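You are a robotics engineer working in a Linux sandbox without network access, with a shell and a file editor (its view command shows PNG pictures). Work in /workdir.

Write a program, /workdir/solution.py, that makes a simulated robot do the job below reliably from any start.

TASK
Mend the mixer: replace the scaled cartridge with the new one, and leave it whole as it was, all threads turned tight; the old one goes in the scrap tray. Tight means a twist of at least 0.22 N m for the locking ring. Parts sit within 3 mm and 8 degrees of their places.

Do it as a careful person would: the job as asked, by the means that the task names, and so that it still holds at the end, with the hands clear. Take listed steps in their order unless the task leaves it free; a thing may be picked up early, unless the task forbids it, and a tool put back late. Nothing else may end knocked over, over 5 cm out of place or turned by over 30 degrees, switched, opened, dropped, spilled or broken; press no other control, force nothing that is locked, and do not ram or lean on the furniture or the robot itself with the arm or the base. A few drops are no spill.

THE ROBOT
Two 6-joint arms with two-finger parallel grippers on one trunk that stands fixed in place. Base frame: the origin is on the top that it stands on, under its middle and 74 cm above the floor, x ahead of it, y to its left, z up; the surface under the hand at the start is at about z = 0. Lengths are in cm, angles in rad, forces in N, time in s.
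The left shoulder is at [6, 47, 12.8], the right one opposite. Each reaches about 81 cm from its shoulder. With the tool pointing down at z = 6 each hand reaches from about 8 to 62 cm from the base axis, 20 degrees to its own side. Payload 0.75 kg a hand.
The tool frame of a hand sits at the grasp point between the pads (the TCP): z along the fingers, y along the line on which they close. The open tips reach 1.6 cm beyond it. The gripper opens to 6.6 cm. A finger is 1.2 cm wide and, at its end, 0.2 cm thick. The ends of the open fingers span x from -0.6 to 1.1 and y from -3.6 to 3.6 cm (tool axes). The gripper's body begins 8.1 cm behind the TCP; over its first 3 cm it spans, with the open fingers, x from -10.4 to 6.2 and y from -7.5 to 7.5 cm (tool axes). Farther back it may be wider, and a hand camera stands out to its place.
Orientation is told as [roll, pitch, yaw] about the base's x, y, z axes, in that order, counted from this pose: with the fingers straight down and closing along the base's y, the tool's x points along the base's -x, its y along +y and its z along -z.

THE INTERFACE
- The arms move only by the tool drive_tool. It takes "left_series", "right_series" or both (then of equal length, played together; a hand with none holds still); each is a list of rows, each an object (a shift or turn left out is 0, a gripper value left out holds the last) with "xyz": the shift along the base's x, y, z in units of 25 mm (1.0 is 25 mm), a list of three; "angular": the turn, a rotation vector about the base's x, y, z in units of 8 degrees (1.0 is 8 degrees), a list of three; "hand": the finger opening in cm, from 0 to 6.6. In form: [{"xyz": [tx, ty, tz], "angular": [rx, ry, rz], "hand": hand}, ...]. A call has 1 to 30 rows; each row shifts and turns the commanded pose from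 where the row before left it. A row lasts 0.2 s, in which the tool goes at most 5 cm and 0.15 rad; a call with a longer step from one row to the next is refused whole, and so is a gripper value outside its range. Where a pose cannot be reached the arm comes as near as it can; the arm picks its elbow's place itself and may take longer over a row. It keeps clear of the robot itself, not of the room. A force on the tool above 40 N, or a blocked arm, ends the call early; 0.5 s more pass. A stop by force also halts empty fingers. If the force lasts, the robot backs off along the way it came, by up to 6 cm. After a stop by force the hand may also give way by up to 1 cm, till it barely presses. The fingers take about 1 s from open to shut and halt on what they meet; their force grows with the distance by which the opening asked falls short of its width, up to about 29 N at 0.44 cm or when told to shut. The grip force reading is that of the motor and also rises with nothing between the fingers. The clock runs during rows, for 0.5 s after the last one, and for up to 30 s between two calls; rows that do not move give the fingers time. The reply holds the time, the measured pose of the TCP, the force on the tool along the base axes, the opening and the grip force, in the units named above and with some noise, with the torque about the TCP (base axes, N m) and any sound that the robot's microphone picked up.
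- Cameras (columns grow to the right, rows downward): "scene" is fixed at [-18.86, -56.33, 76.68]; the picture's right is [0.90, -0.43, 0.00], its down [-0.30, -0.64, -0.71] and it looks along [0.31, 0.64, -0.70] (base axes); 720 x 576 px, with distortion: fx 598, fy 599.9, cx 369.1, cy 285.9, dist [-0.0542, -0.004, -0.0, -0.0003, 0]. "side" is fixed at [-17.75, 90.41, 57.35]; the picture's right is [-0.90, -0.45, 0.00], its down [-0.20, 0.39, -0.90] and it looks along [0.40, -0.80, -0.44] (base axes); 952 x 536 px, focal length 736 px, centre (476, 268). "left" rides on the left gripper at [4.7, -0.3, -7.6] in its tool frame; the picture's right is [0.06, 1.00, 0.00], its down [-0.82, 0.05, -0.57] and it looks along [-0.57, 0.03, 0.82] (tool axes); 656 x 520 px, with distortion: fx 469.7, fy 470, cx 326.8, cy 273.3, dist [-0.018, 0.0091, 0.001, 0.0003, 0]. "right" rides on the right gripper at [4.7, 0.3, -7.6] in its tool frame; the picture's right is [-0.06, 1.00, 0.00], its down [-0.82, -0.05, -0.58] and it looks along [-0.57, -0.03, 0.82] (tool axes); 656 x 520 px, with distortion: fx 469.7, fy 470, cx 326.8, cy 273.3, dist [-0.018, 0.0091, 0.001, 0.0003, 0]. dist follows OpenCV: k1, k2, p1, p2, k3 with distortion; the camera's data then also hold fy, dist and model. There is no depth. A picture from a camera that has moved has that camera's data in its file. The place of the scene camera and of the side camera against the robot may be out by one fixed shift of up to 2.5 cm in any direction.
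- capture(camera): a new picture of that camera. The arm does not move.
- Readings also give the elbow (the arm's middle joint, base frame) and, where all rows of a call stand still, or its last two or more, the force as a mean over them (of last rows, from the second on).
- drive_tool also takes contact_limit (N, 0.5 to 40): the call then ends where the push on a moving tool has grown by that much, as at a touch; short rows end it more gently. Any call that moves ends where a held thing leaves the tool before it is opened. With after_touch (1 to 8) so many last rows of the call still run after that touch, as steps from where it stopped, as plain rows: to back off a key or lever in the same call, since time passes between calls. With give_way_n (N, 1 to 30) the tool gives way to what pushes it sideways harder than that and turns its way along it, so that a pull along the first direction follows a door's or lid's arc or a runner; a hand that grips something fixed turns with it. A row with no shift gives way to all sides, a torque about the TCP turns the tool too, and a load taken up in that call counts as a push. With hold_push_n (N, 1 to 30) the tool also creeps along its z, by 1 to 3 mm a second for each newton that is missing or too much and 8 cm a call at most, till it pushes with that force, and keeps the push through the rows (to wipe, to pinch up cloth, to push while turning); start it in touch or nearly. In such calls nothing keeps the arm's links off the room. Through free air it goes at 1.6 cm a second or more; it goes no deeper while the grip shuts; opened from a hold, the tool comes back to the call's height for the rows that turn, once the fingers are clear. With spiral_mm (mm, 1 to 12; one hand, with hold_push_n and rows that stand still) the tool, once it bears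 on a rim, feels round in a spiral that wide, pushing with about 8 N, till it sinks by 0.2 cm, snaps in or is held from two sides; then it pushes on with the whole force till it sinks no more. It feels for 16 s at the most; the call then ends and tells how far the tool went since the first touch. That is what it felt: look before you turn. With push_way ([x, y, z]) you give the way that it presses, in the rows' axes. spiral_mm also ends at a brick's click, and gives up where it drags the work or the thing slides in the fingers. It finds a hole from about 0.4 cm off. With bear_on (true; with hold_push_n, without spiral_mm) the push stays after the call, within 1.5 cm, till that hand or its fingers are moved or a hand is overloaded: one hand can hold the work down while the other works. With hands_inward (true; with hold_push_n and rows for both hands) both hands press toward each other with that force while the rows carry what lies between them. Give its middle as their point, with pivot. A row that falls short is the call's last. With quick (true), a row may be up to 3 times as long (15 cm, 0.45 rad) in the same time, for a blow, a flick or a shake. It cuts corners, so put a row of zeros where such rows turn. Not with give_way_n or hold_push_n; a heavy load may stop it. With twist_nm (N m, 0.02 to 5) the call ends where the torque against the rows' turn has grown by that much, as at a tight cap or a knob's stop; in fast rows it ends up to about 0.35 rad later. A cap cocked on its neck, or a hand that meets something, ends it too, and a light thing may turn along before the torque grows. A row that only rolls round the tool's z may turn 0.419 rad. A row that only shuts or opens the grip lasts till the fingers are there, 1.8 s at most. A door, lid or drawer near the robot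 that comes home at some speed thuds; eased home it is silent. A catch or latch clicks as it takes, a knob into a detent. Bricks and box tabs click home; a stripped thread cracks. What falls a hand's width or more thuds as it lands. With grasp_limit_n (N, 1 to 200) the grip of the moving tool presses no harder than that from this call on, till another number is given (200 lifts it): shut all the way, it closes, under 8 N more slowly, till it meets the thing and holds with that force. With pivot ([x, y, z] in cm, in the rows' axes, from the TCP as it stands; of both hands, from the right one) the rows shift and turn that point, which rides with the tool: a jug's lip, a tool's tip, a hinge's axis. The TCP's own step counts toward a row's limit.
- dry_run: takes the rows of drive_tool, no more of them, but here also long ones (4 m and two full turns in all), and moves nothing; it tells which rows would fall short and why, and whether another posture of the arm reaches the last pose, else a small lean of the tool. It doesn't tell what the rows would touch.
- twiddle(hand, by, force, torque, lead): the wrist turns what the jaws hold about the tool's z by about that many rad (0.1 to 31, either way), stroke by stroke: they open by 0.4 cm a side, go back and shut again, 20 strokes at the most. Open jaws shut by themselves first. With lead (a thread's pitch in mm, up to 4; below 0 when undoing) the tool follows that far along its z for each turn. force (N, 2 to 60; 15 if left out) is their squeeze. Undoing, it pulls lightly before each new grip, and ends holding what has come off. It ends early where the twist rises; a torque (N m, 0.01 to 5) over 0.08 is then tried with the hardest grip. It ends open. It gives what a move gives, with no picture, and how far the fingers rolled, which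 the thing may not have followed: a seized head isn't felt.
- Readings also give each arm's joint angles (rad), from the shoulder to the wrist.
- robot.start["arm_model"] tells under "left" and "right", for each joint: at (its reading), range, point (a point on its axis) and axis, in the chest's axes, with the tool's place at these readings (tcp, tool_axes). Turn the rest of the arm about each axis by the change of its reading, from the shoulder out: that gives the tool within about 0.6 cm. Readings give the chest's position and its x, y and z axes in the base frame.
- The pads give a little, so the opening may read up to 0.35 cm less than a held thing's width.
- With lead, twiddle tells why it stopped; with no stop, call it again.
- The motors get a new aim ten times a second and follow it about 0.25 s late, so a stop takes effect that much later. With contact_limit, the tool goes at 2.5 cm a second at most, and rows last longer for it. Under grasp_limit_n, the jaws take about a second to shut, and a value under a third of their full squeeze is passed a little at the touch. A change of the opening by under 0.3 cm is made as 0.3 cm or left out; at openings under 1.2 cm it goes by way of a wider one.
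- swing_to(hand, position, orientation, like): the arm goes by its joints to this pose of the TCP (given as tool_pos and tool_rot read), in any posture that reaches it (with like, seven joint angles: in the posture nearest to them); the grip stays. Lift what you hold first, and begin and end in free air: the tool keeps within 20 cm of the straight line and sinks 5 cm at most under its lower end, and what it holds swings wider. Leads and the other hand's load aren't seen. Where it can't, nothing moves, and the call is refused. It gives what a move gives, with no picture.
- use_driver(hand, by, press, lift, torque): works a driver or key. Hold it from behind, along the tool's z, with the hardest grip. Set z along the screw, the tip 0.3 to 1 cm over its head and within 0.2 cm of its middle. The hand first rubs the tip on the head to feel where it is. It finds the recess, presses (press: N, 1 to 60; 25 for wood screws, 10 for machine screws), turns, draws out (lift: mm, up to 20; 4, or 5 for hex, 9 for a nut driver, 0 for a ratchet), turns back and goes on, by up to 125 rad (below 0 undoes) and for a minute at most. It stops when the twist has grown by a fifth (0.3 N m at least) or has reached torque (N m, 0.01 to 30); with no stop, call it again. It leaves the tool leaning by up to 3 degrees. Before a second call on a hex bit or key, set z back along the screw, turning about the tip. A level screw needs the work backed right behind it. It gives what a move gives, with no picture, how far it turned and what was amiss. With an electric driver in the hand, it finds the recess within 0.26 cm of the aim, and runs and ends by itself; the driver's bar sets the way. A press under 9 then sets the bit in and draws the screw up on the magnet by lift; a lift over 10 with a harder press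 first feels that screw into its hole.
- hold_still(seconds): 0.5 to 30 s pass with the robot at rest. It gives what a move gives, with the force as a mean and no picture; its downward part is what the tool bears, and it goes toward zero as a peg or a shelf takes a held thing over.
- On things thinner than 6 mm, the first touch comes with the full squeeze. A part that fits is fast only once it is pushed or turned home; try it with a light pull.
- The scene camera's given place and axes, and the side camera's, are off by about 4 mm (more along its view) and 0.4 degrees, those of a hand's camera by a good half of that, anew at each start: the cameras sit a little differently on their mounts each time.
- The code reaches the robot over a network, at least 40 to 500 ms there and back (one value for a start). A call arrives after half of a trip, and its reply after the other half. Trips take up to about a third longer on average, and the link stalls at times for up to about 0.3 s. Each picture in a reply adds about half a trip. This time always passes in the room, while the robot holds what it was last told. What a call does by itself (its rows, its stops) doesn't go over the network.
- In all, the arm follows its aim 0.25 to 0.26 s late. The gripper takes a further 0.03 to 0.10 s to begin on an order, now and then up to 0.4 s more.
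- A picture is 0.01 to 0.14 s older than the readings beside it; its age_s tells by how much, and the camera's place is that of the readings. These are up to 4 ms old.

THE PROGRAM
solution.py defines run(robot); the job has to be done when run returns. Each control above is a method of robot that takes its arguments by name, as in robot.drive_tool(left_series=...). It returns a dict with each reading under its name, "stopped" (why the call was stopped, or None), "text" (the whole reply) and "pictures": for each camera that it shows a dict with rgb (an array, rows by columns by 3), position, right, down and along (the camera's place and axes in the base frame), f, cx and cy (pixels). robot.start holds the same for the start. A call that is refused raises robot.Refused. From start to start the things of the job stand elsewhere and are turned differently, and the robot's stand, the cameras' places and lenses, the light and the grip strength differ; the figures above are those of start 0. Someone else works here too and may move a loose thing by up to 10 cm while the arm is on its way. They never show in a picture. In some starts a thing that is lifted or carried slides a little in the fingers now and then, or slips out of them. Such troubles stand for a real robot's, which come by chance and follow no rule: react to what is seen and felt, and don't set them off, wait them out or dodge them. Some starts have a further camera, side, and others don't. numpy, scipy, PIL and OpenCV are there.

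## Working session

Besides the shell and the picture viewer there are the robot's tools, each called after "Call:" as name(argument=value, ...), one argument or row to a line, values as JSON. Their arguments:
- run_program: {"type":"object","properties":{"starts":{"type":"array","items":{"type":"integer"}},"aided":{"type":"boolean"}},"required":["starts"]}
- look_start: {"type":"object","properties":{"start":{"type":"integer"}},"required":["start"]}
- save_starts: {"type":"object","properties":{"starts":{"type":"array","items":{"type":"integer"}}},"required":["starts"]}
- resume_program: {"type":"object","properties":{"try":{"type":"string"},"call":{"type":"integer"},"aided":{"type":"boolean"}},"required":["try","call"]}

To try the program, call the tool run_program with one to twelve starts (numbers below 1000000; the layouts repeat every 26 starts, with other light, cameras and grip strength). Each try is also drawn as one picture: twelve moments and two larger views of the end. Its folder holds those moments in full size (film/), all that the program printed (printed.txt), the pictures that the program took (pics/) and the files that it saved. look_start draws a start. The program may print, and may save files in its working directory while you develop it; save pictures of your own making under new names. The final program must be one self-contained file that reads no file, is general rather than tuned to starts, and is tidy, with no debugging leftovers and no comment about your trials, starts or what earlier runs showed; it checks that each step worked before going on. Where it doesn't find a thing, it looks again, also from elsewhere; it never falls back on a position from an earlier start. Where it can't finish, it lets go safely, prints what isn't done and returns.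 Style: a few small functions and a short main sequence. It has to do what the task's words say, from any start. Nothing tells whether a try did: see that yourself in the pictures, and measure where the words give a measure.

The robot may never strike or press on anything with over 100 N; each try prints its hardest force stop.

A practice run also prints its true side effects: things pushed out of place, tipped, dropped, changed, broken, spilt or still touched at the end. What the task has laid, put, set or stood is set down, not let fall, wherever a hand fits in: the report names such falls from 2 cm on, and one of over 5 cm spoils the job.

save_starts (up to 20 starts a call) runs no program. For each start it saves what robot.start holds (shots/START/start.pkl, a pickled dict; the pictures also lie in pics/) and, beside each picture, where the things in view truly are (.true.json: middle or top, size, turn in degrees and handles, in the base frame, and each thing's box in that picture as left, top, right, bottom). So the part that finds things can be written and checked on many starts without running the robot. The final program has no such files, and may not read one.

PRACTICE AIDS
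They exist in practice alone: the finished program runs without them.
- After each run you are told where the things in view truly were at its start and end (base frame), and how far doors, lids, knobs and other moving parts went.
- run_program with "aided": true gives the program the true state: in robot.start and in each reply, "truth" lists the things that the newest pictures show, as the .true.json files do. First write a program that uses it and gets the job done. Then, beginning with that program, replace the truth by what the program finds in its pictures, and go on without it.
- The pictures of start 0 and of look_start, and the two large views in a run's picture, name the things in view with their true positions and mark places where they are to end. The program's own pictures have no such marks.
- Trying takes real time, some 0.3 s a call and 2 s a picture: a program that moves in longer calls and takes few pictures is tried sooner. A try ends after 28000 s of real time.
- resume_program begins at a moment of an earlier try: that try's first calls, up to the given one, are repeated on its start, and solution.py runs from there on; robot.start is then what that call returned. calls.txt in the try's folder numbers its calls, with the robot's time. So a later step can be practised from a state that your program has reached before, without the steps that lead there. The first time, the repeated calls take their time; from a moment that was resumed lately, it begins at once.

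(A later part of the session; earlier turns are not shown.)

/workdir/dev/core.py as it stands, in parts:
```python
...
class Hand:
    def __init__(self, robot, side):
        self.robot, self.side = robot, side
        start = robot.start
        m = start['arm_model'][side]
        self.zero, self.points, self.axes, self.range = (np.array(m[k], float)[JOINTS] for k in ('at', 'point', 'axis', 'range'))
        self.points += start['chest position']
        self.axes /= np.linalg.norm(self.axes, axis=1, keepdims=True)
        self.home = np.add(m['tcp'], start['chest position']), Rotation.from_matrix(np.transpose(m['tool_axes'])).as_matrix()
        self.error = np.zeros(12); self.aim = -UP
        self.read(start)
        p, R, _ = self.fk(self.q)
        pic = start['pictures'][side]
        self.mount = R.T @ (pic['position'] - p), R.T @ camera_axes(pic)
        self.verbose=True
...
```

View /workdir/out/a.png

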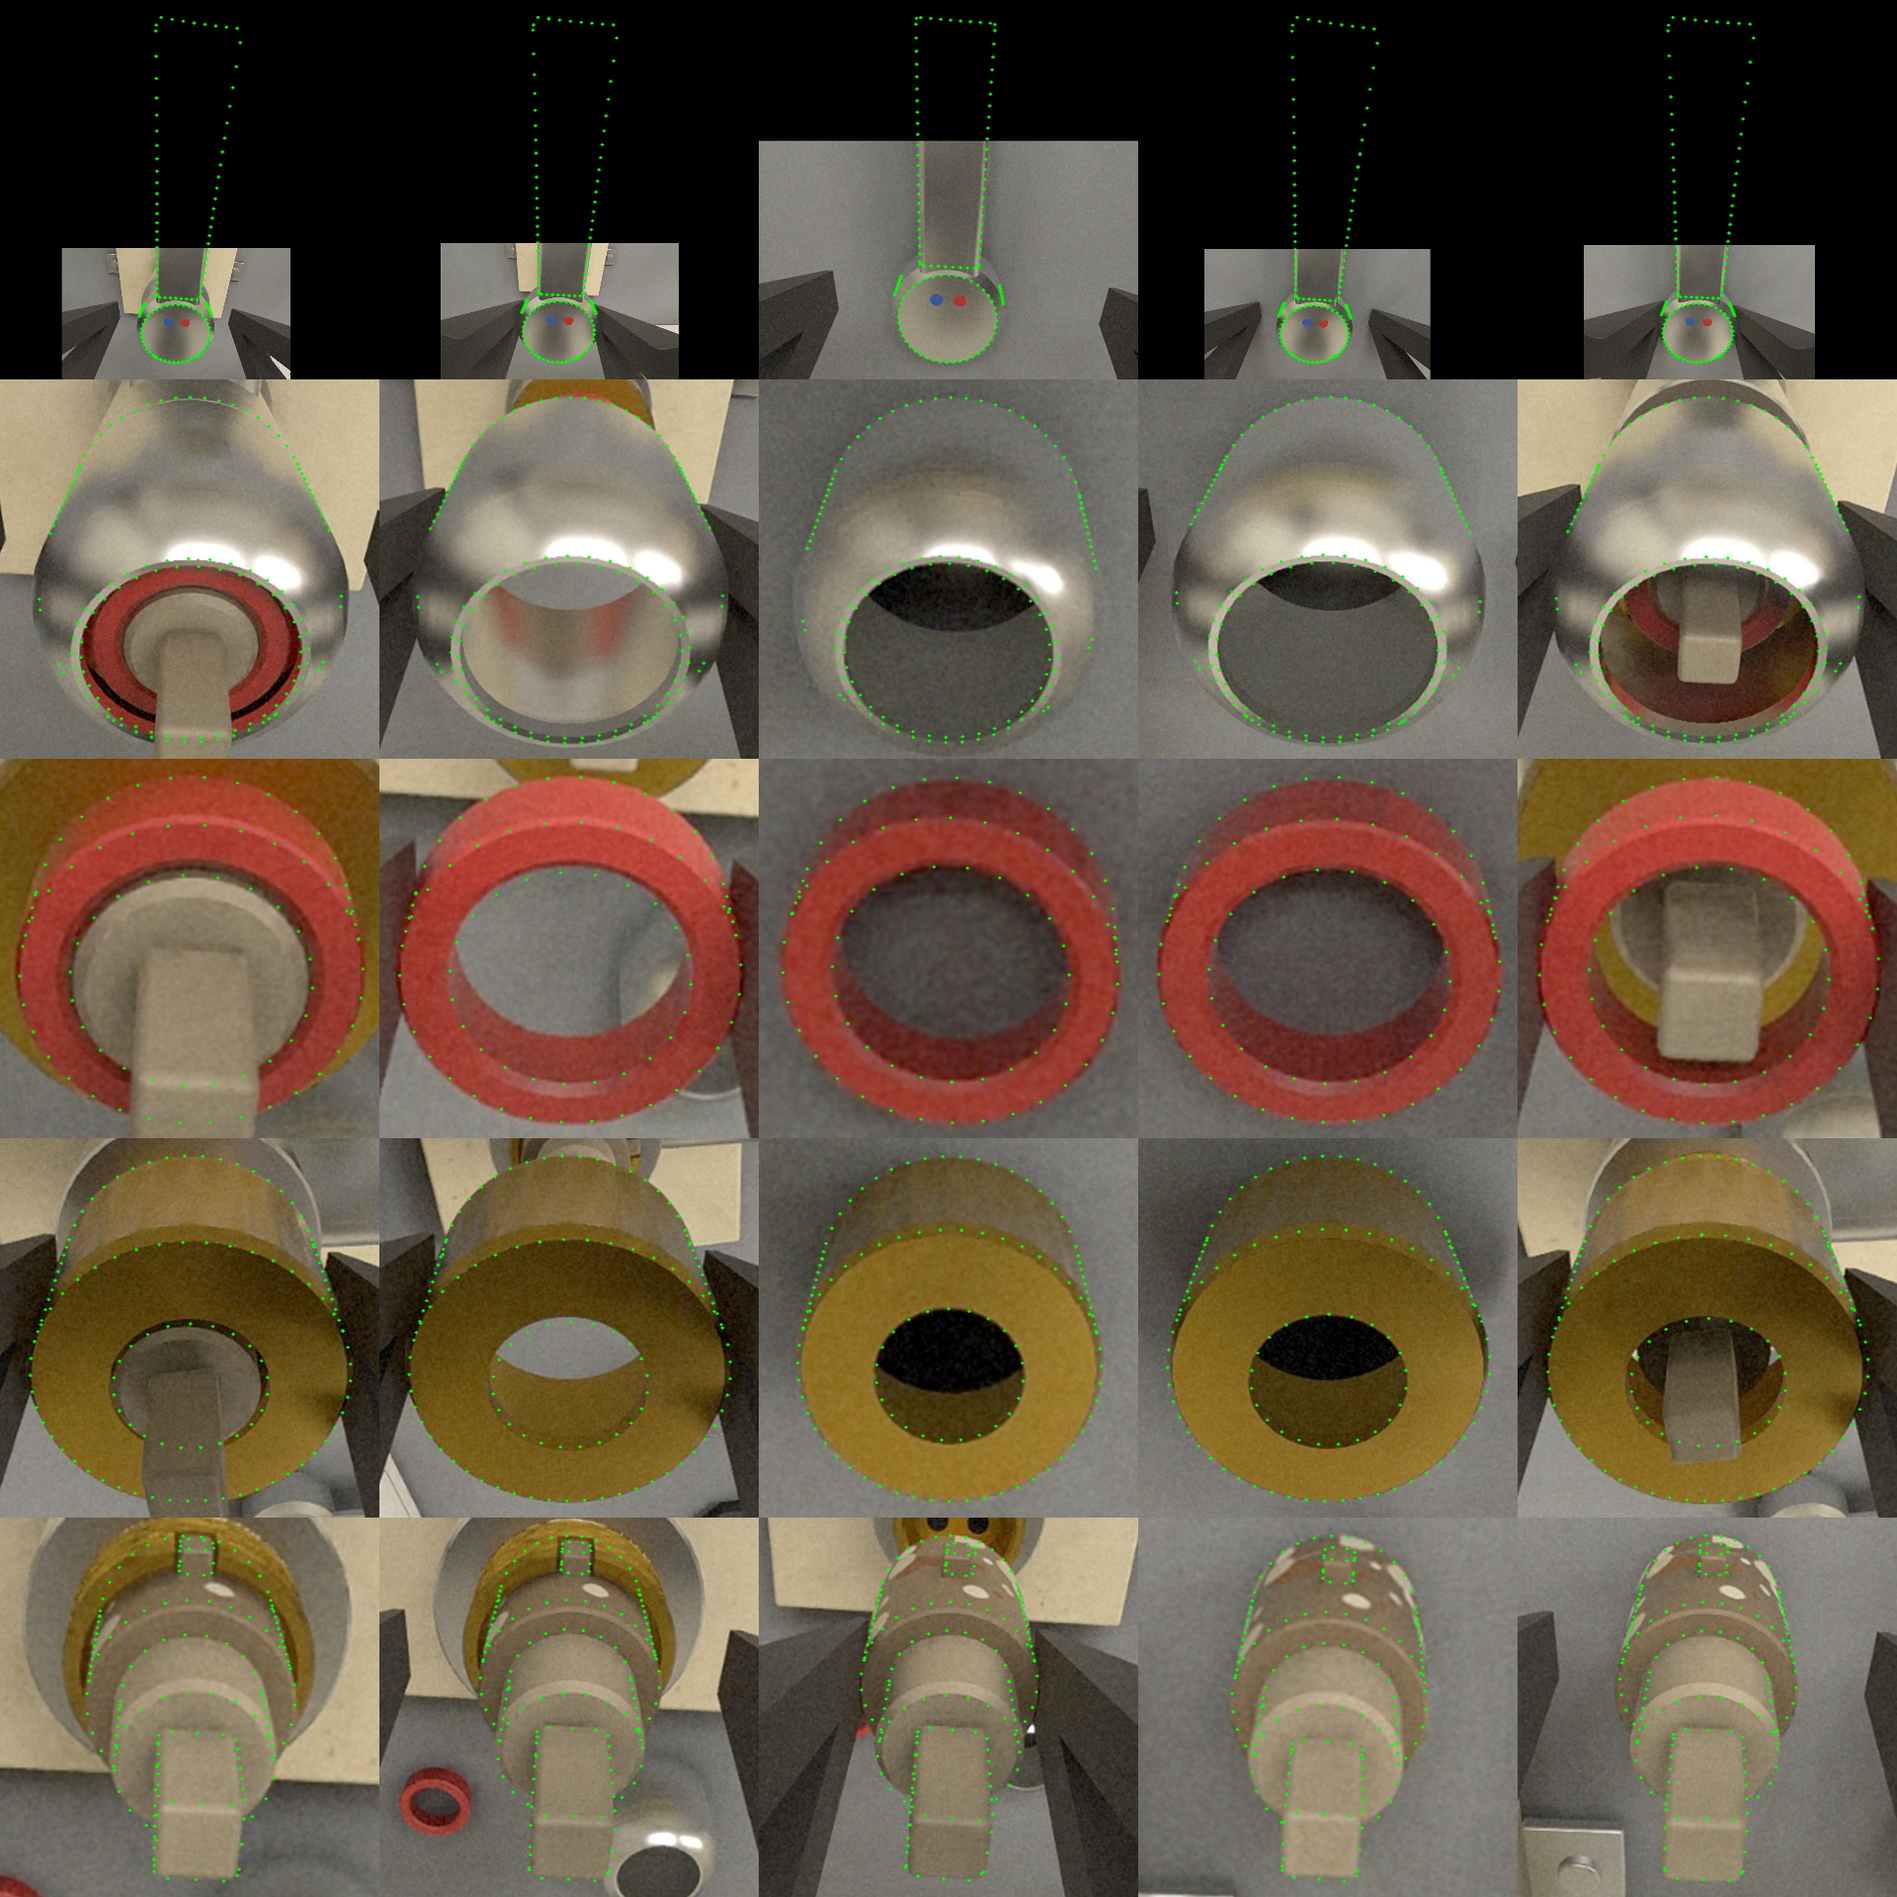

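```bash
mkdir -p /workdir/src && cd /workdir && cat > src/a_geometry.py <<'E'
"""Mends the mixer: takes it apart, swaps its cartridge and puts it together again.

Poses are 4 x 4 matrices, lengths are in cm. Once an arm is calibrated it works in the mixer's
frame: the origin is on the table under the mixer's axis, and the spout points along -x.
"""
from dataclasses import dataclass, field

import cv2
import numpy as np
from numpy.linalg import inv, norm
from scipy.ndimage import distance_transform_edt
from scipy.optimize import least_squares
from scipy.spatial.transform import Rotation

UP = np.array([0, 0, 1.0])
DOWNWARD = np.diag([-1.0, 1, -1, 1])


class Trouble(Exception):
    """A step did not work."""


# ---------------------------------------------------------------- geometry

def pose(at=(0, 0, 0), turn=(0, 0, 0)):
    T = np.eye(4)
    T[:3, :3], T[:3, 3] = cv2.Rodrigues(np.array(turn, float))[0], at
    return T


def frame(at, axes):
    return pose(at, Rotation.from_matrix(np.transpose(axes)).as_rotvec())


def upright(at, yaw=0.0):
    return pose(at, UP * yaw)


def raised(T, by):
    return pose(UP * by) @ T


def apply(T, points):
    return np.asarray(points) @ T[:3, :3].T + T[:3, 3]


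def yaw_of(T):
    return np.arctan2(-T[0, 1], T[1, 1])


def wrapped(angle):
    return (angle + np.pi) % (2 * np.pi) - np.pi


def difference(goal, T):
    """The shift and the rotation vector that lead from T to the goal."""
    return np.r_[goal[:3, 3] - T[:3, 3], Rotation.from_matrix(goal[:3, :3] @ T[:3, :3].T).as_rotvec()]


def circle(radius, z, count):
    angle = np.linspace(0, 2 * np.pi, count, endpoint=False)
    return np.c_[radius * np.cos(angle), radius * np.sin(angle), np.full(count, z)]


def grid(radius, step):
    """A square of points on the table, round the origin."""
    x, y = np.meshgrid(*[np.arange(-radius, radius + step / 2, step)] * 2)
    return np.dstack([x, y, np.zeros_like(x)])


class Shape:
    """A turned body (its radius over its height) with circular rims and attached boxes."""

    def __init__(self, profile, rims, boxes=()):
        self.profile, self.rims, self.boxes = np.array(profile, float), rims, np.array(boxes, float)
        self.radius, self.height = self.profile.max(0)
        self.middle = UP * self.height / 2

    def hides(self, points, eye):
        way = eye - points
        X = points + way / norm(way, axis=1, keepdims=True) * np.arange(0.08, 9, 0.08)[:, None, None]
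        radius = np.interp(X[..., 2], self.profile[:, 1], self.profile[:, 0], left=0, right=0)
        inside = np.hypot(X[..., 0], X[..., 1]) < radius - 0.02
        for low, high in self.boxes:
            inside |= ((X > low + 0.01) & (X < high - 0.01)).all(-1)
        return inside.any(0)

    def straight_edges(self, eye):
        for low, high in self.boxes:
            for corner in np.array(list(np.ndindex(2, 2, 2))):
                for k in np.flatnonzero(corner == 0):
                    yield np.where(corner, high, low), np.where(corner + np.eye(3)[k], high, low)
        for (r0, z0), (r1, z1) in zip(self.profile, self.profile[1:]):
            graze = (r0 + (r1 - r0) / (z1 - z0) * (eye[2] - z0)) / np.hypot(*eye[:2])
            for side in (-1, 1) if abs(graze) < 1 else ():
                turn = upright((0, 0, 0), np.arctan2(eye[1], eye[0]) + side * np.arccos(graze))
                yield apply(turn, [(r0, 0, z0), (r1, 0, z1)])

    def outline(self, eye, gap=0.2):
        """Points on the edges that show from the eye, and the ways in which these edges run."""
        rings = [circle(radius, z, int(6.3 * radius / gap)) for radius, z in self.rims]
        lines = [(ring, np.cross(UP, ring)) for ring in rings]
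        for a, b in self.straight_edges(eye):
            count = round(norm(b - a) / gap)
            lines.append((a + (b - a) * (np.arange(count)[:, None] + 0.5) / count, np.tile(b - a, (count, 1))))
        points, ways = (np.vstack(column) for column in zip(*lines))
        shown = ~self.hides(points, eye)
        return points[shown], ways[shown] / norm(ways[shown], axis=1, keepdims=True)

    def moved(self, T, move):
        return T @ pose(self.middle + move[:3], move[3:]) @ pose(-self.middle)
E
cat > src/c_arm.py <<'E'
# ---------------------------------------------------------------- the arms

JOINTS = [0, 1, 3, 4, 5, 6]
STIFFNESS = np.array([43, 265, 227, 78, 37, 10.4])  # N m per rad
ROLL_RANGE = 2.85
REACH = 58.5  # from the shoulder to the wrist
OPEN = 6.6


class Arm:
    """Kinematics, calibration and plain motions of one arm."""

    def __init__(self, robot, side):
        self.robot, self.side = robot, side
        model, chest = robot.start["arm_model"][side], robot.start["chest position"]
        self.zero, points, axes = (np.array(model[key], float)[JOINTS] for key in ("at", "point", "axis"))
        self.points, self.axes = points + chest, axes / norm(axes, axis=1, keepdims=True)
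        self.rest = frame(np.add(model["tcp"], chest), model["tool_axes"])
        self.error = np.zeros(15)  # of the joints, of the camera's mount, and the place of the base
        self.sounds = ""
        self.read(robot.start)
        self.aim = self.q
        self.mount = inv(self.forward(self.q)[0]) @ camera_pose(robot.start["pictures"][side])

    def forward(self, q):
        """The tool's pose in the base frame and the Jacobian, both by the nominal model."""
        T, points, axes = np.eye(4), [], []
        for point, axis, angle in zip(self.points, self.axes, q - self.zero):
            points.append(apply(T, point))
            axes.append(T[:3, :3] @ axis)
            T = T @ pose(point, axis * angle) @ pose(-point)
        T = T @ self.rest
        return T, np.c_[np.cross(axes, T[:3, 3] - points), axes].T

    def inverse(self, goal, q):
        for _ in range(80):
            T, jacobian = self.forward(q)
            step = np.linalg.solve(jacobian, difference(goal, T))
            q = q + step * min(1, 0.2 / (abs(step[:5]).max() + 1e-12))
            if abs(step).max() < 1e-5:
                return np.r_[q[:5], wrapped(q[5])]
        raise Trouble(f"the {self.side} arm does not reach {goal[:3, 3].round()}")

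    @property
    def base(self):
        return upright(np.r_[self.error[12:14], 0], self.error[14])

    @property
    def shoulder(self):
        return apply(self.base, self.points[1])

    @property
    def tool(self):
        return self.tool_at(self.q)

    def tool_at(self, q):
        return self.base @ self.forward(q + self.error[:6])[0]

    def joints_for(self, goal):
        q = self.inverse(inv(self.base) @ goal, self.q + self.error[:6]) - self.error[:6]
        return np.r_[q[:5], wrapped(q[5])]

    def stretch(self, goal):
        wrist = apply(goal @ inv(self.rest), self.points[4])
        return norm(wrist - self.shoulder)

    def reaches(self, goal):
        return self.stretch(goal) < REACH and abs(self.joints_for(goal)[5]) < ROLL_RANGE

    def read(self, reply):
        def get(name):
            return np.array(reply[f"{self.side}_{name}"], float)

        tool = pose(get("tool_pos"), Rotation.from_euler("xyz", get("tool_rot")).as_rotvec()) @ DOWNWARD
        self.q = self.inverse(tool, get("joint angles")[JOINTS])
        self.force, self.twist, self.opening = get("wrist_force"), get("torque")[2], float(get("gripper_width"))
        self.sounds += reply.get("heard") or ""
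        self.stopped = reply["stopped"]
        if self.stopped:
            self.aim = self.q

    def look(self):
        picture = self.robot.capture(camera=self.side)["pictures"][self.side]
        self.q = self.inverse(camera_pose(picture) @ inv(self.mount), self.q)
        return View(self, picture)

    def drive(self, *aims, step=3.0, turn=0.13, roll=0.3, opening=None, **options):
        """Leads the commanded pose through these joint angles, the TCP going in straight lines."""
        poses = [self.forward(self.aim)[0]]
        for aim in aims:
            start, end, change = poses[-1], self.forward(aim)[0], aim - self.aim
            shift = end[:3, 3] - start[:3, 3]
            only_roll = not change[:5].any()
            angle = abs(change[5] + change[0]) + norm(change[[3, 4]])
            count = int(max(norm(shift) / step, angle / (roll if only_roll else turn))) + 1
            for share in np.arange(1, count + 1) / count:
                poses.append(self.forward(self.aim + share * change)[0])
                poses[-1][:3, 3] = start[:3, 3] + share * shift
            self.aim = aim
        steps = [difference(b, a) for a, b in zip(poses, poses[1:])]
        rows = [dict(xyz=list(s[:3] / 2.5), angular=list(np.degrees(s[3:]) / 8)) for s in steps] or [{}]
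        if opening is not None:
            rows[0]["hand"] = opening
        for first in range(0, len(rows), 30):
            self.read(self.robot.drive_tool(**{f"{self.side}_series": rows[first:first + 30]}, **options))
            if self.stopped:
                break

    def move(self, *goals, **options):
        """Goes through these poses, leading the command by as much as the soft joints now trail it."""
        self.drive(*(self.joints_for(goal) + self.aim - self.q for goal in goals), **options)

    def grip(self, opening):
        self.drive(opening=opening)

    def swing(self, at, yaw):
        """Goes to a place in the base frame, with the tool pointing down."""
        self.read(self.robot.swing_to(hand=self.side, position=list(at), orientation=[0, 0, yaw]))
        self.aim = self.inverse(upright(at, yaw) @ DOWNWARD, self.q)
E
cat > src/d_vision.py <<'E'
# ---------------------------------------------------------------- seeing

def camera_pose(picture):
    return frame(picture["position"], [picture[axis] for axis in ("right", "down", "along")])


def sample(image, pixels):
    """The image's values at these pixels, zero outside of it."""
    flat = pixels.reshape(-1, pixels.shape[-2], 2).astype(np.float32)
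    rows = [cv2.remap(image, flat[k:k + 30000], None, cv2.INTER_LINEAR) for k in range(0, len(flat), 30000)]
    return np.vstack(rows).reshape(pixels.shape[:-1] + image.shape[2:])


class View:
    """A picture from a hand's camera, placed by the calibration of its arm."""

    def __init__(self, arm, picture):
        self.arm, self.q, self.rgb = arm, arm.q, picture["rgb"]
        self.focal = np.array([picture["f"], picture.get("fy", picture["f"])])
        self.centre = np.array([picture["cx"], picture["cy"]])
        self.distortion = np.array(picture.get("dist", np.zeros(5)), float)
        self.place()

    def place(self):
        self.tool = self.arm.tool_at(self.q)
        self.camera = self.tool @ self.arm.mount @ pose(self.arm.error[6:9], self.arm.error[9:12])
        self.eye = self.camera[:3, 3]

    def project(self, points):
        local = (points - self.eye) @ self.camera[:3, :3]
        x, y = np.clip(np.moveaxis(local[..., :2] / np.maximum(local[..., 2:], 1e-6), -1, 0), -1.1, 1.1)
        k1, k2, p1, p2, k3 = self.distortion
        r = x * x + y * y
        scale = 1 + r * (k1 + r * (k2 + r * k3)) + 2 * (p1 * y + p2 * x)
        return np.stack([x * scale + p2 * r, y * scale + p1 * r], -1) * self.focal + self.centre

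    def at_height(self, pixels, z):
        flat = cv2.undistortPoints(((pixels - self.centre) / self.focal)[:, None], np.eye(3), self.distortion)
        rays = np.c_[flat[:, 0], np.ones(len(flat))] @ self.camera[:3, :3].T
        return self.eye + rays * (z - self.eye[2]) / rays[:, 2:]

    def colours(self, blur=1.0):
        return cv2.GaussianBlur(self.rgb.astype(np.float32), (0, 0), blur)

    def edges(self, blur):
        """For each pixel a vector as long as its edge is strong, at twice the angle of that edge."""
        image = cv2.GaussianBlur(np.sqrt(self.rgb.astype(np.float32)), (0, 0), blur)
        gx, gy = (cv2.Sobel(image, -1, *order) * blur for order in ((1, 0), (0, 1)))
        power = (gx * gx + gy * gy).sum(2, keepdims=True)
        return np.dstack([(gy * gy - gx * gx).sum(2), -2 * (gx * gy).sum(2)]) / (power + 1) ** 0.75


def find_dots(view, z):
    """The pixels of the handle's red and blue dot, if these show at about this height."""
    red, green, blue = np.moveaxis(view.colours(), 2, 0)
    total = red + green + blue + 30
    blobs = []
    for mask in ((red - np.maximum(green, blue)) / total > 0.17, (blue - red) / total > 0.1):
        _, _, stats, centres = cv2.connectedComponentsWithStats(mask.astype(np.uint8))
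        blobs.append(list(zip(centres[1:], stats[1:, 4])))
    for hot, hot_area in blobs[0]:
        for cold, cold_area in blobs[1]:
            pair = np.array([hot, cold])
            sized = all(0.05 < area / norm(hot - cold) ** 2 < 0.6 for area in (hot_area, cold_area))
            if sized and 0.55 < norm(np.subtract(*view.at_height(pair, z))) < 1.05:
                return pair
    return None


def handle_pose(view, dots, z):
    hot, cold = view.at_height(dots, z)
    return upright((hot + cold) / 2, np.arctan2(cold[0] - hot[0], hot[1] - cold[1])) @ pose(-DOTS.mean(0))


def block_edges(view, reach):
    """Points on the wooden block's outline, the pixels where that edge shows, and its normals there."""
    (a, b, height), along = BLOCK, np.linspace(-0.85, 0.85, 24)[:, None]
    sides = np.array([[a, 0, 0], [-a, 0, 0], [0, b, 0], [0, -b, 0]])
    points = np.vstack([side + along * sides[2 * (side[0] != 0)] + UP * height * (side @ (view.eye - side) < 0)
                        for side in sides])
    outward = np.repeat(0.1 * np.sign(sides), len(along), 0)
    x, y, z = (points + (view.eye - points) * np.linspace(0, 1, 120)[:, None, None]).T
    hidden = (z < 18) & ((np.hypot(x, y) < 2.9) | ((x < 0) & (x > -11.5) & (abs(y) < 1.9) & (abs(z - 12.7) > 2.7) & (z > 5)))
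    pixels = view.project(points)
    normals = (view.project(points + np.cross(UP, outward)) - pixels)[:, ::-1] * [1, -1]
    normals *= np.sign(np.sum(normals * (view.project(points + outward) - pixels), 1, keepdims=True))
    normals /= norm(normals, axis=1, keepdims=True) + 1e-9
    colours = view.colours(0.8)
    wood, offsets = colours @ np.float32([1, 0.3, -1.1]), np.arange(-reach, reach + 0.1, 0.25)
    lines = pixels[:, None] + normals[:, None] * offsets[:, None]
    drop = sample(wood, lines - normals[:, None]) - sample(wood, lines + normals[:, None])
    best = drop.argmax(1)
    pixels = pixels + normals * offsets[best, None]
    lit = sample(colours.mean(2), pixels[:, None] + normals[:, None] * np.arange(-6, 7, 3)[:, None]).min(1) > 35
    good = (drop.max(1) > 8) & (abs(offsets[best]) < reach) & lit & ~hidden.any(1)
    return points[good], pixels[good], normals[good]


def calibrate(arm, views):
    """Fits the errors of the arm and its camera, and the place of the base, to views of the whole mixer."""
    spread = np.r_[[0.035] * 6, [0.2] * 3, [0.005] * 3, 3, 3, 0.1]
    first, points = arm.error.copy(), DOTS + UP * HANDLE.seat
    dots = [find_dots(view, points[0, 2]) for view in views]

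    def misfit(error, edges):
        arm.error = error
        errors = [(error - first) / spread]
        for view, pair, edge in zip(views, dots, edges):
            view.place()
            if pair is not None:
                errors.append(1.5 * (view.project(points) - pair).ravel())
            if edge:
                errors.append(0.5 * np.sum((view.project(edge[0]) - edge[1]) * edge[2], 1))
        return np.concatenate(errors)

    for reach in (0, 30, 15, 6, 3):
        edges = [reach and block_edges(view, reach) for view in views]
        fit = least_squares(misfit, arm.error, args=(edges,), loss="soft_l1", f_scale=1.5, x_scale=spread, max_nfev=15)
        errors = misfit(fit.x, edges)
    return len(errors), np.median(abs(errors))
E
cat > src/b_parts.py <<'E'
# ---------------------------------------------------------------- the parts

BLOCK = (6.03, 7.04, 2.75)  # half length, half width and height of the mixer's wooden foot
DOTS = np.array([[-0.78, 0.4, 2.3], [-0.78, -0.4, 2.3]])  # red and blue, on the handle


@dataclass(eq=False)
class Part:
    name: str
    shape: Shape
    seat: float  # height of its foot on the mixer
    mouth: float  # height of its foot where it meets what guides it
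    grip: float  # height of the TCP over its foot
    width: float  # the opening that reads in a firm grip
    pose: np.ndarray = None
    home: np.ndarray = field(default_factory=lambda: np.eye(4))


CARTRIDGE = Shape([(1.25, 0), (1.25, 3.1), (0.85, 3.11), (0.85, 4.95)], [(1.25, 0), (1.25, 3.1), (0.85, 3.1), (0.85, 4.95)],
                  [[(-0.4, -0.4, 4.95), (0.4, 0.4, 6.6)], [(-1.55, -0.2, 1.5), (-1.25, 0.2, 2)]])
HANDLE = Part("handle", Shape([(2, 0), (2, 1.9), (1.7, 2.3)], [(1.7, 2.3)], [[(-8, -0.95, 1.5), (-1.9, 0.95, 2.1)]]), 15.3, 16.8, 1.9, 3.9)
SHROUD = Part("shroud", Shape([(2.3, 0), (2.3, 3), (2.15, 3.55), (1.9, 4), (1.55, 4.4)], [(1.57, 4.4), (1.47, 4.4), (2.3, 0)]), 10.8, 14.0, 2.8, 4.42)
LIMITER = Part("heat limiter", Shape([(1.3, 0), (1.3, 0.9)], [(1.3, 0), (1.3, 0.9), (0.92, 0.9)]), 14.0, 15.2, 1.75, 2.55)
RING = Part("locking ring", Shape([(1.95, 0), (1.95, 2.8)], [(1.95, 0), (1.95, 2.8), (0.95, 2.8)]), 11.2, 13.3, 2.4, 3.88)
OLD = Part("scaled cartridge", CARTRIDGE, 10.2, 12.3, 4.0, 2.4)
NEW = Part("new cartridge", CARTRIDGE, 10.2, 12.3, 4.0, 2.4)
E
cat > dev/build.sh <<'E'
#!/bin/bash
# joins src/*.py into dev/sol.py
cd /workdir; python3 - <<'P'
import glob
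open('dev/sol.py','w').write('\n\n'.join(open(f).read() for f in sorted(glob.glob('src/*.py'))))
P
E
chmod +x dev/build.sh
cat > dev/hook.py <<'E'
"""dev logging around sol.py"""
import sys,pickle,time,traceback,inspect,numpy as np,cv2
import sol
from sol import *
np.set_printoptions(precision=2,suppress=True,linewidth=200)
VIEWS=[];CALLS=[];STATE={}
def where():
    return '>'.join(f.function for f in inspect.stack(0)[2:9][::-1] if f.filename.endswith(('sol.py','solution.py')) and f.function not in('run','drive','read','look','<genexpr>','<module>'))
def install(verbose=True):
    sys.stdout=open('out.txt','w',buffering=1)
    read,look=Arm.read,Arm.look
    def read2(self,r):
        read(self,r); self.reply=r
        if 'truth' in r: STATE['truth']=r['truth']
        if not hasattr(self,'aim'): return
        STATE['n']=STATE.get('n',0)+1; STATE[self.side]=self
        T=self.tool; w=where()
        CALLS.append(dict(side=self.side,t=r['t'],q=self.q,aim=self.aim,F=self.force,T=np.array(r[self.side+'_torque']),w=self.opening,where=w,stopped=r['stopped'],tool=T))
        extra={k:str(v)[:300] for k,v in r.items() if k in('stopped','heard') and v}
        if verbose: print(f"#{STATE['n']} {self.side[0]} {r['t']:.0f} {w} p={T[:3,3]} tilt={np.degrees(T[:2,2]).round(1)} yaw={np.degrees(yaw_of(T)):.1f} F={self.force} Tz={self.twist} w={self.opening} g={r[self.side+'_grip_force']}",extra or '')
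    def look2(self):
        cap=self.robot.capture; got={}
        class P:
            def capture(_,**k): got.update(cap(**k)); return got
        robot=self.robot; self.robot=P()
        try: v=look(self)
        finally: self.robot=robot
        STATE['n']=STATE.get('n',0)+1
        v.tag=where(); v.truth=got.get('truth'); v.opening=self.opening; v.n=STATE['n']; VIEWS.append(v)
        if v.truth: STATE['truth']=v.truth
        if verbose: print(f"#{STATE['n']} VIEW {len(VIEWS)-1} {v.tag}")
        return v
    Arm.read,Arm.look=read2,look2
    Arm.__getstate__=lambda s:{k:v for k,v in s.__dict__.items() if k not in('robot','reply')}
def tell(*names):
    for o in STATE.get('truth') or []:
        if any(k in o['name'] for k in names): print('   T',o['name'],o.get('centre'),'yaw',o['yaw'],'tilt',o.get('tilt'),o.get('foot_top_z'))
def dump(**k): pickle.dump(dict(views=VIEWS,calls=CALLS,**k),open('log.pkl','wb'))
E
dev/build.sh; cat > solution.py <<'E'
import sys; sys.path.insert(0,'/workdir/dev')
from hook import *
def lookout(arm,yaw,z):
    for back in range(6,26,2):
        pitch=np.clip(np.arctan2(back+4.7,z+7.6-9)-0.62,0,0.4)
        T=upright((0,0,z),yaw)@pose((-back,0,0),(0,-pitch,0))@DOWNWARD
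        if arm.stretch(T)<REACH-1.5: return T if arm.reaches(T) else None
def run(robot):
  install(); t0=time.time()
  try:
    L,R=Arm(robot,'left'),Arm(robot,'right')
    R.swing((20.,-30.,34.),0.); L.swing((20.,30.,34.),0.)
    L.move(upright((16,22,32),-np.pi/2)@DOWNWARD); v=L.look()
    d=find_dots(v,17.6); H=inv(raised(handle_pose(v,d,17.6),-15.3)); L.error[12:]=H[0,3],H[1,3],yaw_of(H); print('first',L.error[12:])
    V=[v]
    for yaw,z in ((-225,28),(-180,22),(-135,28),(-90,21),(-45,28),(0,22),(45,28),(90,22)):
        T=lookout(L,np.radians(yaw),z)
        if T is not None: L.move(T); V.append(L.look())
    print('calib',calibrate(L,V),np.degrees(L.error[:6]),L.error[6:],time.time()-t0)
    tr={o['name']:o for o in robot.start['truth']}; M=np.array(tr['mixer shroud']['centre'])*[1,1,0]; C=np.array(tr['new cartridge']['centre'])*[1,1,0]-M
    for yaw in (80,0,-90,-180):
        T=upright((0,0,20.5),np.radians(yaw))@DOWNWARD; L.move(T); L.look()
    L.move(raised(L.tool,4)); L.move(L.base@upright((20,30,34))@DOWNWARD)
    R.error[12:]=L.error[12:]; V=[]; toward=np.arctan2(*-R.shoulder[1::-1])
    for yaw,z in ((-35,26),(-15,19),(0,28),(25,19),(50,26),(10,22)):
        T=lookout(R,toward+np.radians(yaw),z)
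        if T is not None: R.move(T); V.append(R.look())
    print('calib',calibrate(R,V),np.degrees(R.error[:6]),R.error[6:],time.time()-t0)
    A=R
    if L.stretch(upright(C+UP*10)@DOWNWARD)<REACH:
        R.move(R.base@upright((20,-30,34))@DOWNWARD); A=L
    for yaw in (0,45,90,135,180,-135,-90,-45):
        T=upright(C+UP*10,np.radians(yaw))@DOWNWARD
        if A.reaches(T):
            q=A.joints_for(T); dd=difference(A.forward(q)[0],A.forward(A.aim)[0])
            r=robot.dry_run(**{A.side+'_series':[dict(xyz=list(dd[:3]/2.5),angular=list(np.degrees(dd[3:])/8))]}); print('DRY',yaw,{k:v for k,v in r.items() if k!='truth'})
    if np.linalg.norm(C)>13 and np.linalg.norm(C+M)>13:
        A.move(upright(C+UP*20,yaw_of(A.tool))@DOWNWARD)
        for yaw in ((60,-30,-120,-210) if A is L else (-60,30,120,210)):
            T=upright(C+UP*10,np.radians(yaw))@DOWNWARD
            if A.reaches(T): A.move(T); A.look()
    A.move(raised(A.tool,8))
    print('time',time.time()-t0)
  except Exception: traceback.print_exc(file=sys.stdout)
  finally: dump(L=L,R=R,start=robot.start.get('truth'))
E
```

```text
(no output)
```

Call:
run_program(
  starts=[5,18,7,13],
  aided=true,
)

```text
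start 5: the program ran to its end; ended at 4 s after 3 calls; force stops 0; side effects: none; picture: runs/012_start5/film.png
truly, at the start (base frame, cm): new cartridge middle [7.1, -19.3, 3.3], turned 154.0 degrees; mixer shroud middle [16.0, 12.0, 13.0], turned -90.0 degrees; mixer handle middle [13.0, 12.0, 16.5], turned -90.0 degrees; scrap top [18.6, -5.9, 0.4], turned 87.0 degrees; mixer leaflet middle [37.1, 32.0, 13.3], turned -91.0 degrees; notebook middle [47.0, -36.0, 0.7], turned -82.0 degrees
truly, at the end (base frame, cm): new cartridge middle [7.1, -19.3, 3.3], turned 154.0 degrees; mixer shroud middle [16.0, 12.0, 13.0], turned -90.0 degrees; mixer handle middle [13.0, 12.0, 16.5], turned -90.0 degrees; scrap top [18.6, -5.9, 0.4], turned 87.0 degrees; mixer leaflet middle [37.1, 32.0, 13.3], turned -91.0 degrees; scrap tray middle [18.6, -5.9, 1.4], turned 87.0 degrees; notebook middle [47.0, -36.0, 0.7], turned -82.0 degrees; marker pen middle [49.0, -21.0, 0.9], turned -15.0 degrees

start 18: the program ran to its end; ended at 3 s after 3 calls; force stops 0; side effects: none; picture: runs/012_start18/film.png
truly, at the start (base frame, cm): new cartridge middle [5.2, 7.9, 3.3], turned -2.0 degrees; mixer shroud middle [16.0, 12.0, 13.0], turned -90.0 degrees; mixer handle middle [13.0, 12.0, 16.5], turned -90.0 degrees; scrap top [20.0, -23.0, 0.4], turned -94.0 degrees; mixer leaflet middle [43.9, 39.5, 13.3], turned -83.0 degrees; notebook middle [47.0, -36.0, 0.7], turned -82.0 degrees; scrap tray middle [20.0, -23.0, 1.4], turned -94.0 degrees
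truly, at the end (base frame, cm): new cartridge middle [5.2, 7.9, 3.3], turned -2.0 degrees; mixer shroud middle [16.0, 12.0, 13.0], turned -90.0 degrees; mixer handle middle [13.0, 12.0, 16.5], turned -90.0 degrees; scrap top [20.0, -23.0, 0.4], turned -94.0 degrees; scrap tray middle [20.0, -23.0, 1.4], turned -94.0 degrees; mixer leaflet middle [43.9, 39.5, 13.3], turned -83.0 degrees; notebook middle [47.0, -36.0, 0.7], turned -82.0 degrees; marker pen middle [49.0, -21.0, 0.9], turned -15.0 degrees

start 7: the program ran to its end; ended at 4 s after 3 calls; force stops 0; side effects: none; picture: runs/012_start7/film.png
truly, at the start (base frame, cm): new cartridge middle [5.8, -13.6, 3.3], turned 79.0 degrees; mixer shroud middle [16.0, 2.0, 13.0], turned -90.0 degrees; mixer handle middle [13.0, 2.0, 16.5], turned -90.0 degrees; scrap top [20.0, -33.0, 0.4], turned -94.0 degrees; mixer leaflet middle [32.1, 36.9, 13.3], turned -88.0 degrees; notebook middle [47.0, -46.0, 0.7], turned -82.0 degrees; scrap tray middle [20.0, -33.0, 1.4], turned -94.0 degrees; marker pen middle [49.0, -31.0, 0.9], turned -15.0 degrees
truly, at the end (base frame, cm): new cartridge middle [5.8, -13.6, 3.3], turned 79.0 degrees; mixer shroud middle [16.0, 2.0, 13.0], turned -90.0 degrees; mixer handle middle [13.0, 2.0, 16.5], turned -90.0 degrees; scrap top [20.0, -33.0, 0.4], turned -94.0 degrees; mixer leaflet middle [32.1, 36.9, 13.3], turned -88.0 degrees; scrap tray middle [20.0, -33.0, 1.4], turned -94.0 degrees; marker pen middle [49.0, -31.0, 0.9], turned -15.0 degrees

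start 13: the program ran to its end; ended at 3 s after 3 calls; force stops 0; side effects: none; picture: runs/012_start13/film.png
truly, at the start (base frame, cm): new cartridge middle [1.8, 14.9, 3.3], turned -48.0 degrees; mixer shroud middle [16.0, 12.0, 13.0], turned -90.0 degrees; mixer handle middle [13.0, 12.0, 16.5], turned -90.0 degrees; scrap top [15.3, -13.2, 0.4], turned -127.0 degrees; mixer leaflet middle [39.9, 37.9, 13.3], turned -110.0 degrees; notebook middle [47.0, -36.0, 0.7], turned -82.0 degrees
truly, at the end (base frame, cm): new cartridge middle [1.8, 14.9, 3.3], turned -48.0 degrees; mixer shroud middle [16.0, 12.0, 13.0], turned -90.0 degrees; mixer handle middle [13.0, 12.0, 16.5], turned -90.0 degrees; scrap top [15.3, -13.2, 0.4], turned -127.0 degrees; mixer leaflet middle [39.9, 37.9, 13.3], turned -110.0 degrees; scrap tray middle [15.3, -13.2, 1.4], turned -127.0 degrees; notebook middle [47.0, -36.0, 0.7], turned -82.0 degrees
```

```bash
cd /workdir; ls runs; cut -c1-420 runs/012_start18/out.txt; grep -h "calib\|time\|Error" runs/012*/out.txt
```

```text
002_start0
003_start0
003_start2
003_start8
004_start2
004_start8
005_start2
006_start2
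007_start2
008_start2
009_start2
010_start2
011_start2
012_start13
012_start18
012_start5
012_start7
#1 r 2 swing p=[ 20.35 -29.84  33.65] tilt=[-0.6 -0.6] yaw=-0.2 F=[5.1 4.7 4.7] Tz=0.08 w=6.61 g=0.0 
#2 l 3 swing p=[20.27 29.83 33.69] tilt=[-0.4  0.4] yaw=-0.2 F=[ 3.  -2.7  4. ] Tz=-0.14 w=6.61 g=0.1 
Traceback (most recent call last):
  File "solution.py", line 13, in run
    L.move(upright((16,22,32),-np.pi/2)@DOWNWARD); v=L.look()
    ~~~~~~^^^^^^^^^^^^^^^^^^^^^^^^^^^^^^^^^^^^^^^
  File "/workdir/dev/sol.py", line 252, in move
    self.drive(*(self.joints_for(goal) + self.aim - self.q for goal in goals), **options)
    ~~~~~~~~~~^^^^^^^^^^^^^^^^^^^^^^^^^^^^^^^^^^^^^^^^^^^^^^^^^^^^^^^^^^^^^^^^^^^^^^^^^^^
  File "/workdir/dev/sol.py", line 246, in drive
    self.read(self.robot.drive_tool(**{f"{self.side}_series": rows[first:first + 30]}, **options))
              ~~~~~~~~~~~~~~~~~~~~~^^^^^^^^^^^^^^^^^^^^^^^^^^^^^^^^^^^^^^^^^^^^^^^^^^^^^^^^^^^^^^
Refused: row 1 steps farther than a row can; nothing moved
```

```bash
cd /workdir && python3 - <<'E'
s=open('src/c_arm.py').read()
old=s[s.index("            start, end, change = poses"):s.index("            for share in np.arange")]
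new='''            start, (end, jacobian), change = poses[-1], self.forward(aim), aim - self.aim
            shift, angle = end[:3, 3] - start[:3, 3], norm(jacobian[3:] @ change)
            count = int(max(norm(shift) / step, angle / (0.12 if change[:5].any() else 0.3))) + 1
'''
s=s.replace(old,new).replace("step=3.0, turn=0.13, roll=0.3, opening","step=3.0, opening")
open('src/c_arm.py','w').write(s)
E
dev/build.sh
```

```text
(no output)
```

Call:
run_program(
  starts=[5,18,7,13],
  aided=true,
)

```text
start 5: the program ran to its end; ended at 98 s after 55 calls; force stops 0; side effects: none; picture: runs/013_start5/film.png
truly, at the start (base frame, cm): new cartridge middle [7.1, -19.3, 3.3], turned 154.0 degrees; mixer shroud middle [16.0, 12.0, 13.0], turned -90.0 degrees; mixer handle middle [13.0, 12.0, 16.5], turned -90.0 degrees; scrap top [18.6, -5.9, 0.4], turned 87.0 degrees; mixer leaflet middle [37.1, 32.0, 13.3], turned -91.0 degrees; notebook middle [47.0, -36.0, 0.7], turned -82.0 degrees
truly, at the end (base frame, cm): new cartridge middle [7.1, -19.3, 3.3], turned 154.0 degrees; mixer shroud middle [16.0, 12.0, 13.0], turned -90.0 degrees; mixer handle middle [13.0, 12.0, 16.5], turned -90.0 degrees; scrap top [18.6, -5.9, 0.4], turned 87.0 degrees; scrap tray middle [18.6, -5.9, 1.4], turned 87.0 degrees; mixer leaflet middle [37.1, 32.0, 13.3], turned -91.0 degrees

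start 18: the program ran to its end; ended at 66 s after 51 calls; force stops 0; side effects: none; picture: runs/013_start18/film.png
truly, at the start (base frame, cm): new cartridge middle [5.2, 7.9, 3.3], turned -2.0 degrees; mixer shroud middle [16.0, 12.0, 13.0], turned -90.0 degrees; mixer handle middle [13.0, 12.0, 16.5], turned -90.0 degrees; scrap top [20.0, -23.0, 0.4], turned -94.0 degrees; mixer leaflet middle [43.9, 39.5, 13.3], turned -83.0 degrees; notebook middle [47.0, -36.0, 0.7], turned -82.0 degrees; scrap tray middle [20.0, -23.0, 1.4], turned -94.0 degrees
truly, at the end (base frame, cm): new cartridge middle [5.2, 7.9, 3.3], turned -2.0 degrees; mixer shroud middle [16.0, 12.0, 13.0], turned -90.0 degrees; mixer handle middle [13.0, 12.0, 16.5], turned -90.0 degrees; scrap top [20.0, -23.0, 0.4], turned -94.0 degrees; scrap tray middle [20.0, -23.0, 1.4], turned -94.0 degrees; mixer leaflet middle [43.9, 39.5, 13.3], turned -83.0 degrees; notebook middle [47.0, -36.0, 0.7], turned -82.0 degrees

start 7: the program ran to its end; ended at 85 s after 53 calls; force stops 0; side effects: none; picture: runs/013_start7/film.png
truly, at the start (base frame, cm): new cartridge middle [5.8, -13.6, 3.3], turned 79.0 degrees; mixer shroud middle [16.0, 2.0, 13.0], turned -90.0 degrees; mixer handle middle [13.0, 2.0, 16.5], turned -90.0 degrees; scrap top [20.0, -33.0, 0.4], turned -94.0 degrees; mixer leaflet middle [32.1, 36.9, 13.3], turned -88.0 degrees; notebook middle [47.0, -46.0, 0.7], turned -82.0 degrees; scrap tray middle [20.0, -33.0, 1.4], turned -94.0 degrees; marker pen middle [49.0, -31.0, 0.9], turned -15.0 degrees
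truly, at the end (base frame, cm): new cartridge middle [5.8, -13.6, 3.3], turned 79.0 degrees; mixer shroud middle [16.0, 2.0, 13.0], turned -90.0 degrees; mixer handle middle [13.0, 2.0, 16.5], turned -90.0 degrees; scrap top [20.0, -33.0, 0.4], turned -94.0 degrees; mixer leaflet middle [32.1, 36.9, 13.3], turned -88.0 degrees; scrap tray middle [20.0, -33.0, 1.4], turned -94.0 degrees

start 13: the program ran to its end; ended at 74 s after 56 calls; force stops 1, the hardest at 52 N; side effects: none; picture: runs/013_start13/film.png
truly, at the start (base frame, cm): new cartridge middle [1.8, 14.9, 3.3], turned -48.0 degrees; mixer shroud middle [16.0, 12.0, 13.0], turned -90.0 degrees; mixer handle middle [13.0, 12.0, 16.5], turned -90.0 degrees; scrap top [15.3, -13.2, 0.4], turned -127.0 degrees; mixer leaflet middle [39.9, 37.9, 13.3], turned -110.0 degrees; notebook middle [47.0, -36.0, 0.7], turned -82.0 degrees
truly, at the end (base frame, cm): new cartridge middle [1.8, 14.9, 3.3], turned -48.0 degrees; mixer shroud middle [16.0, 12.0, 13.0], turned -90.0 degrees; mixer handle middle [13.0, 12.0, 16.4], turned -90.0 degrees; scrap tray middle [15.3, -13.2, 1.4], turned -127.0 degrees; notebook middle [47.0, -36.0, 0.7], turned -82.0 degrees; mixer leaflet middle [39.9, 37.9, 13.3], turned -110.0 degrees
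```

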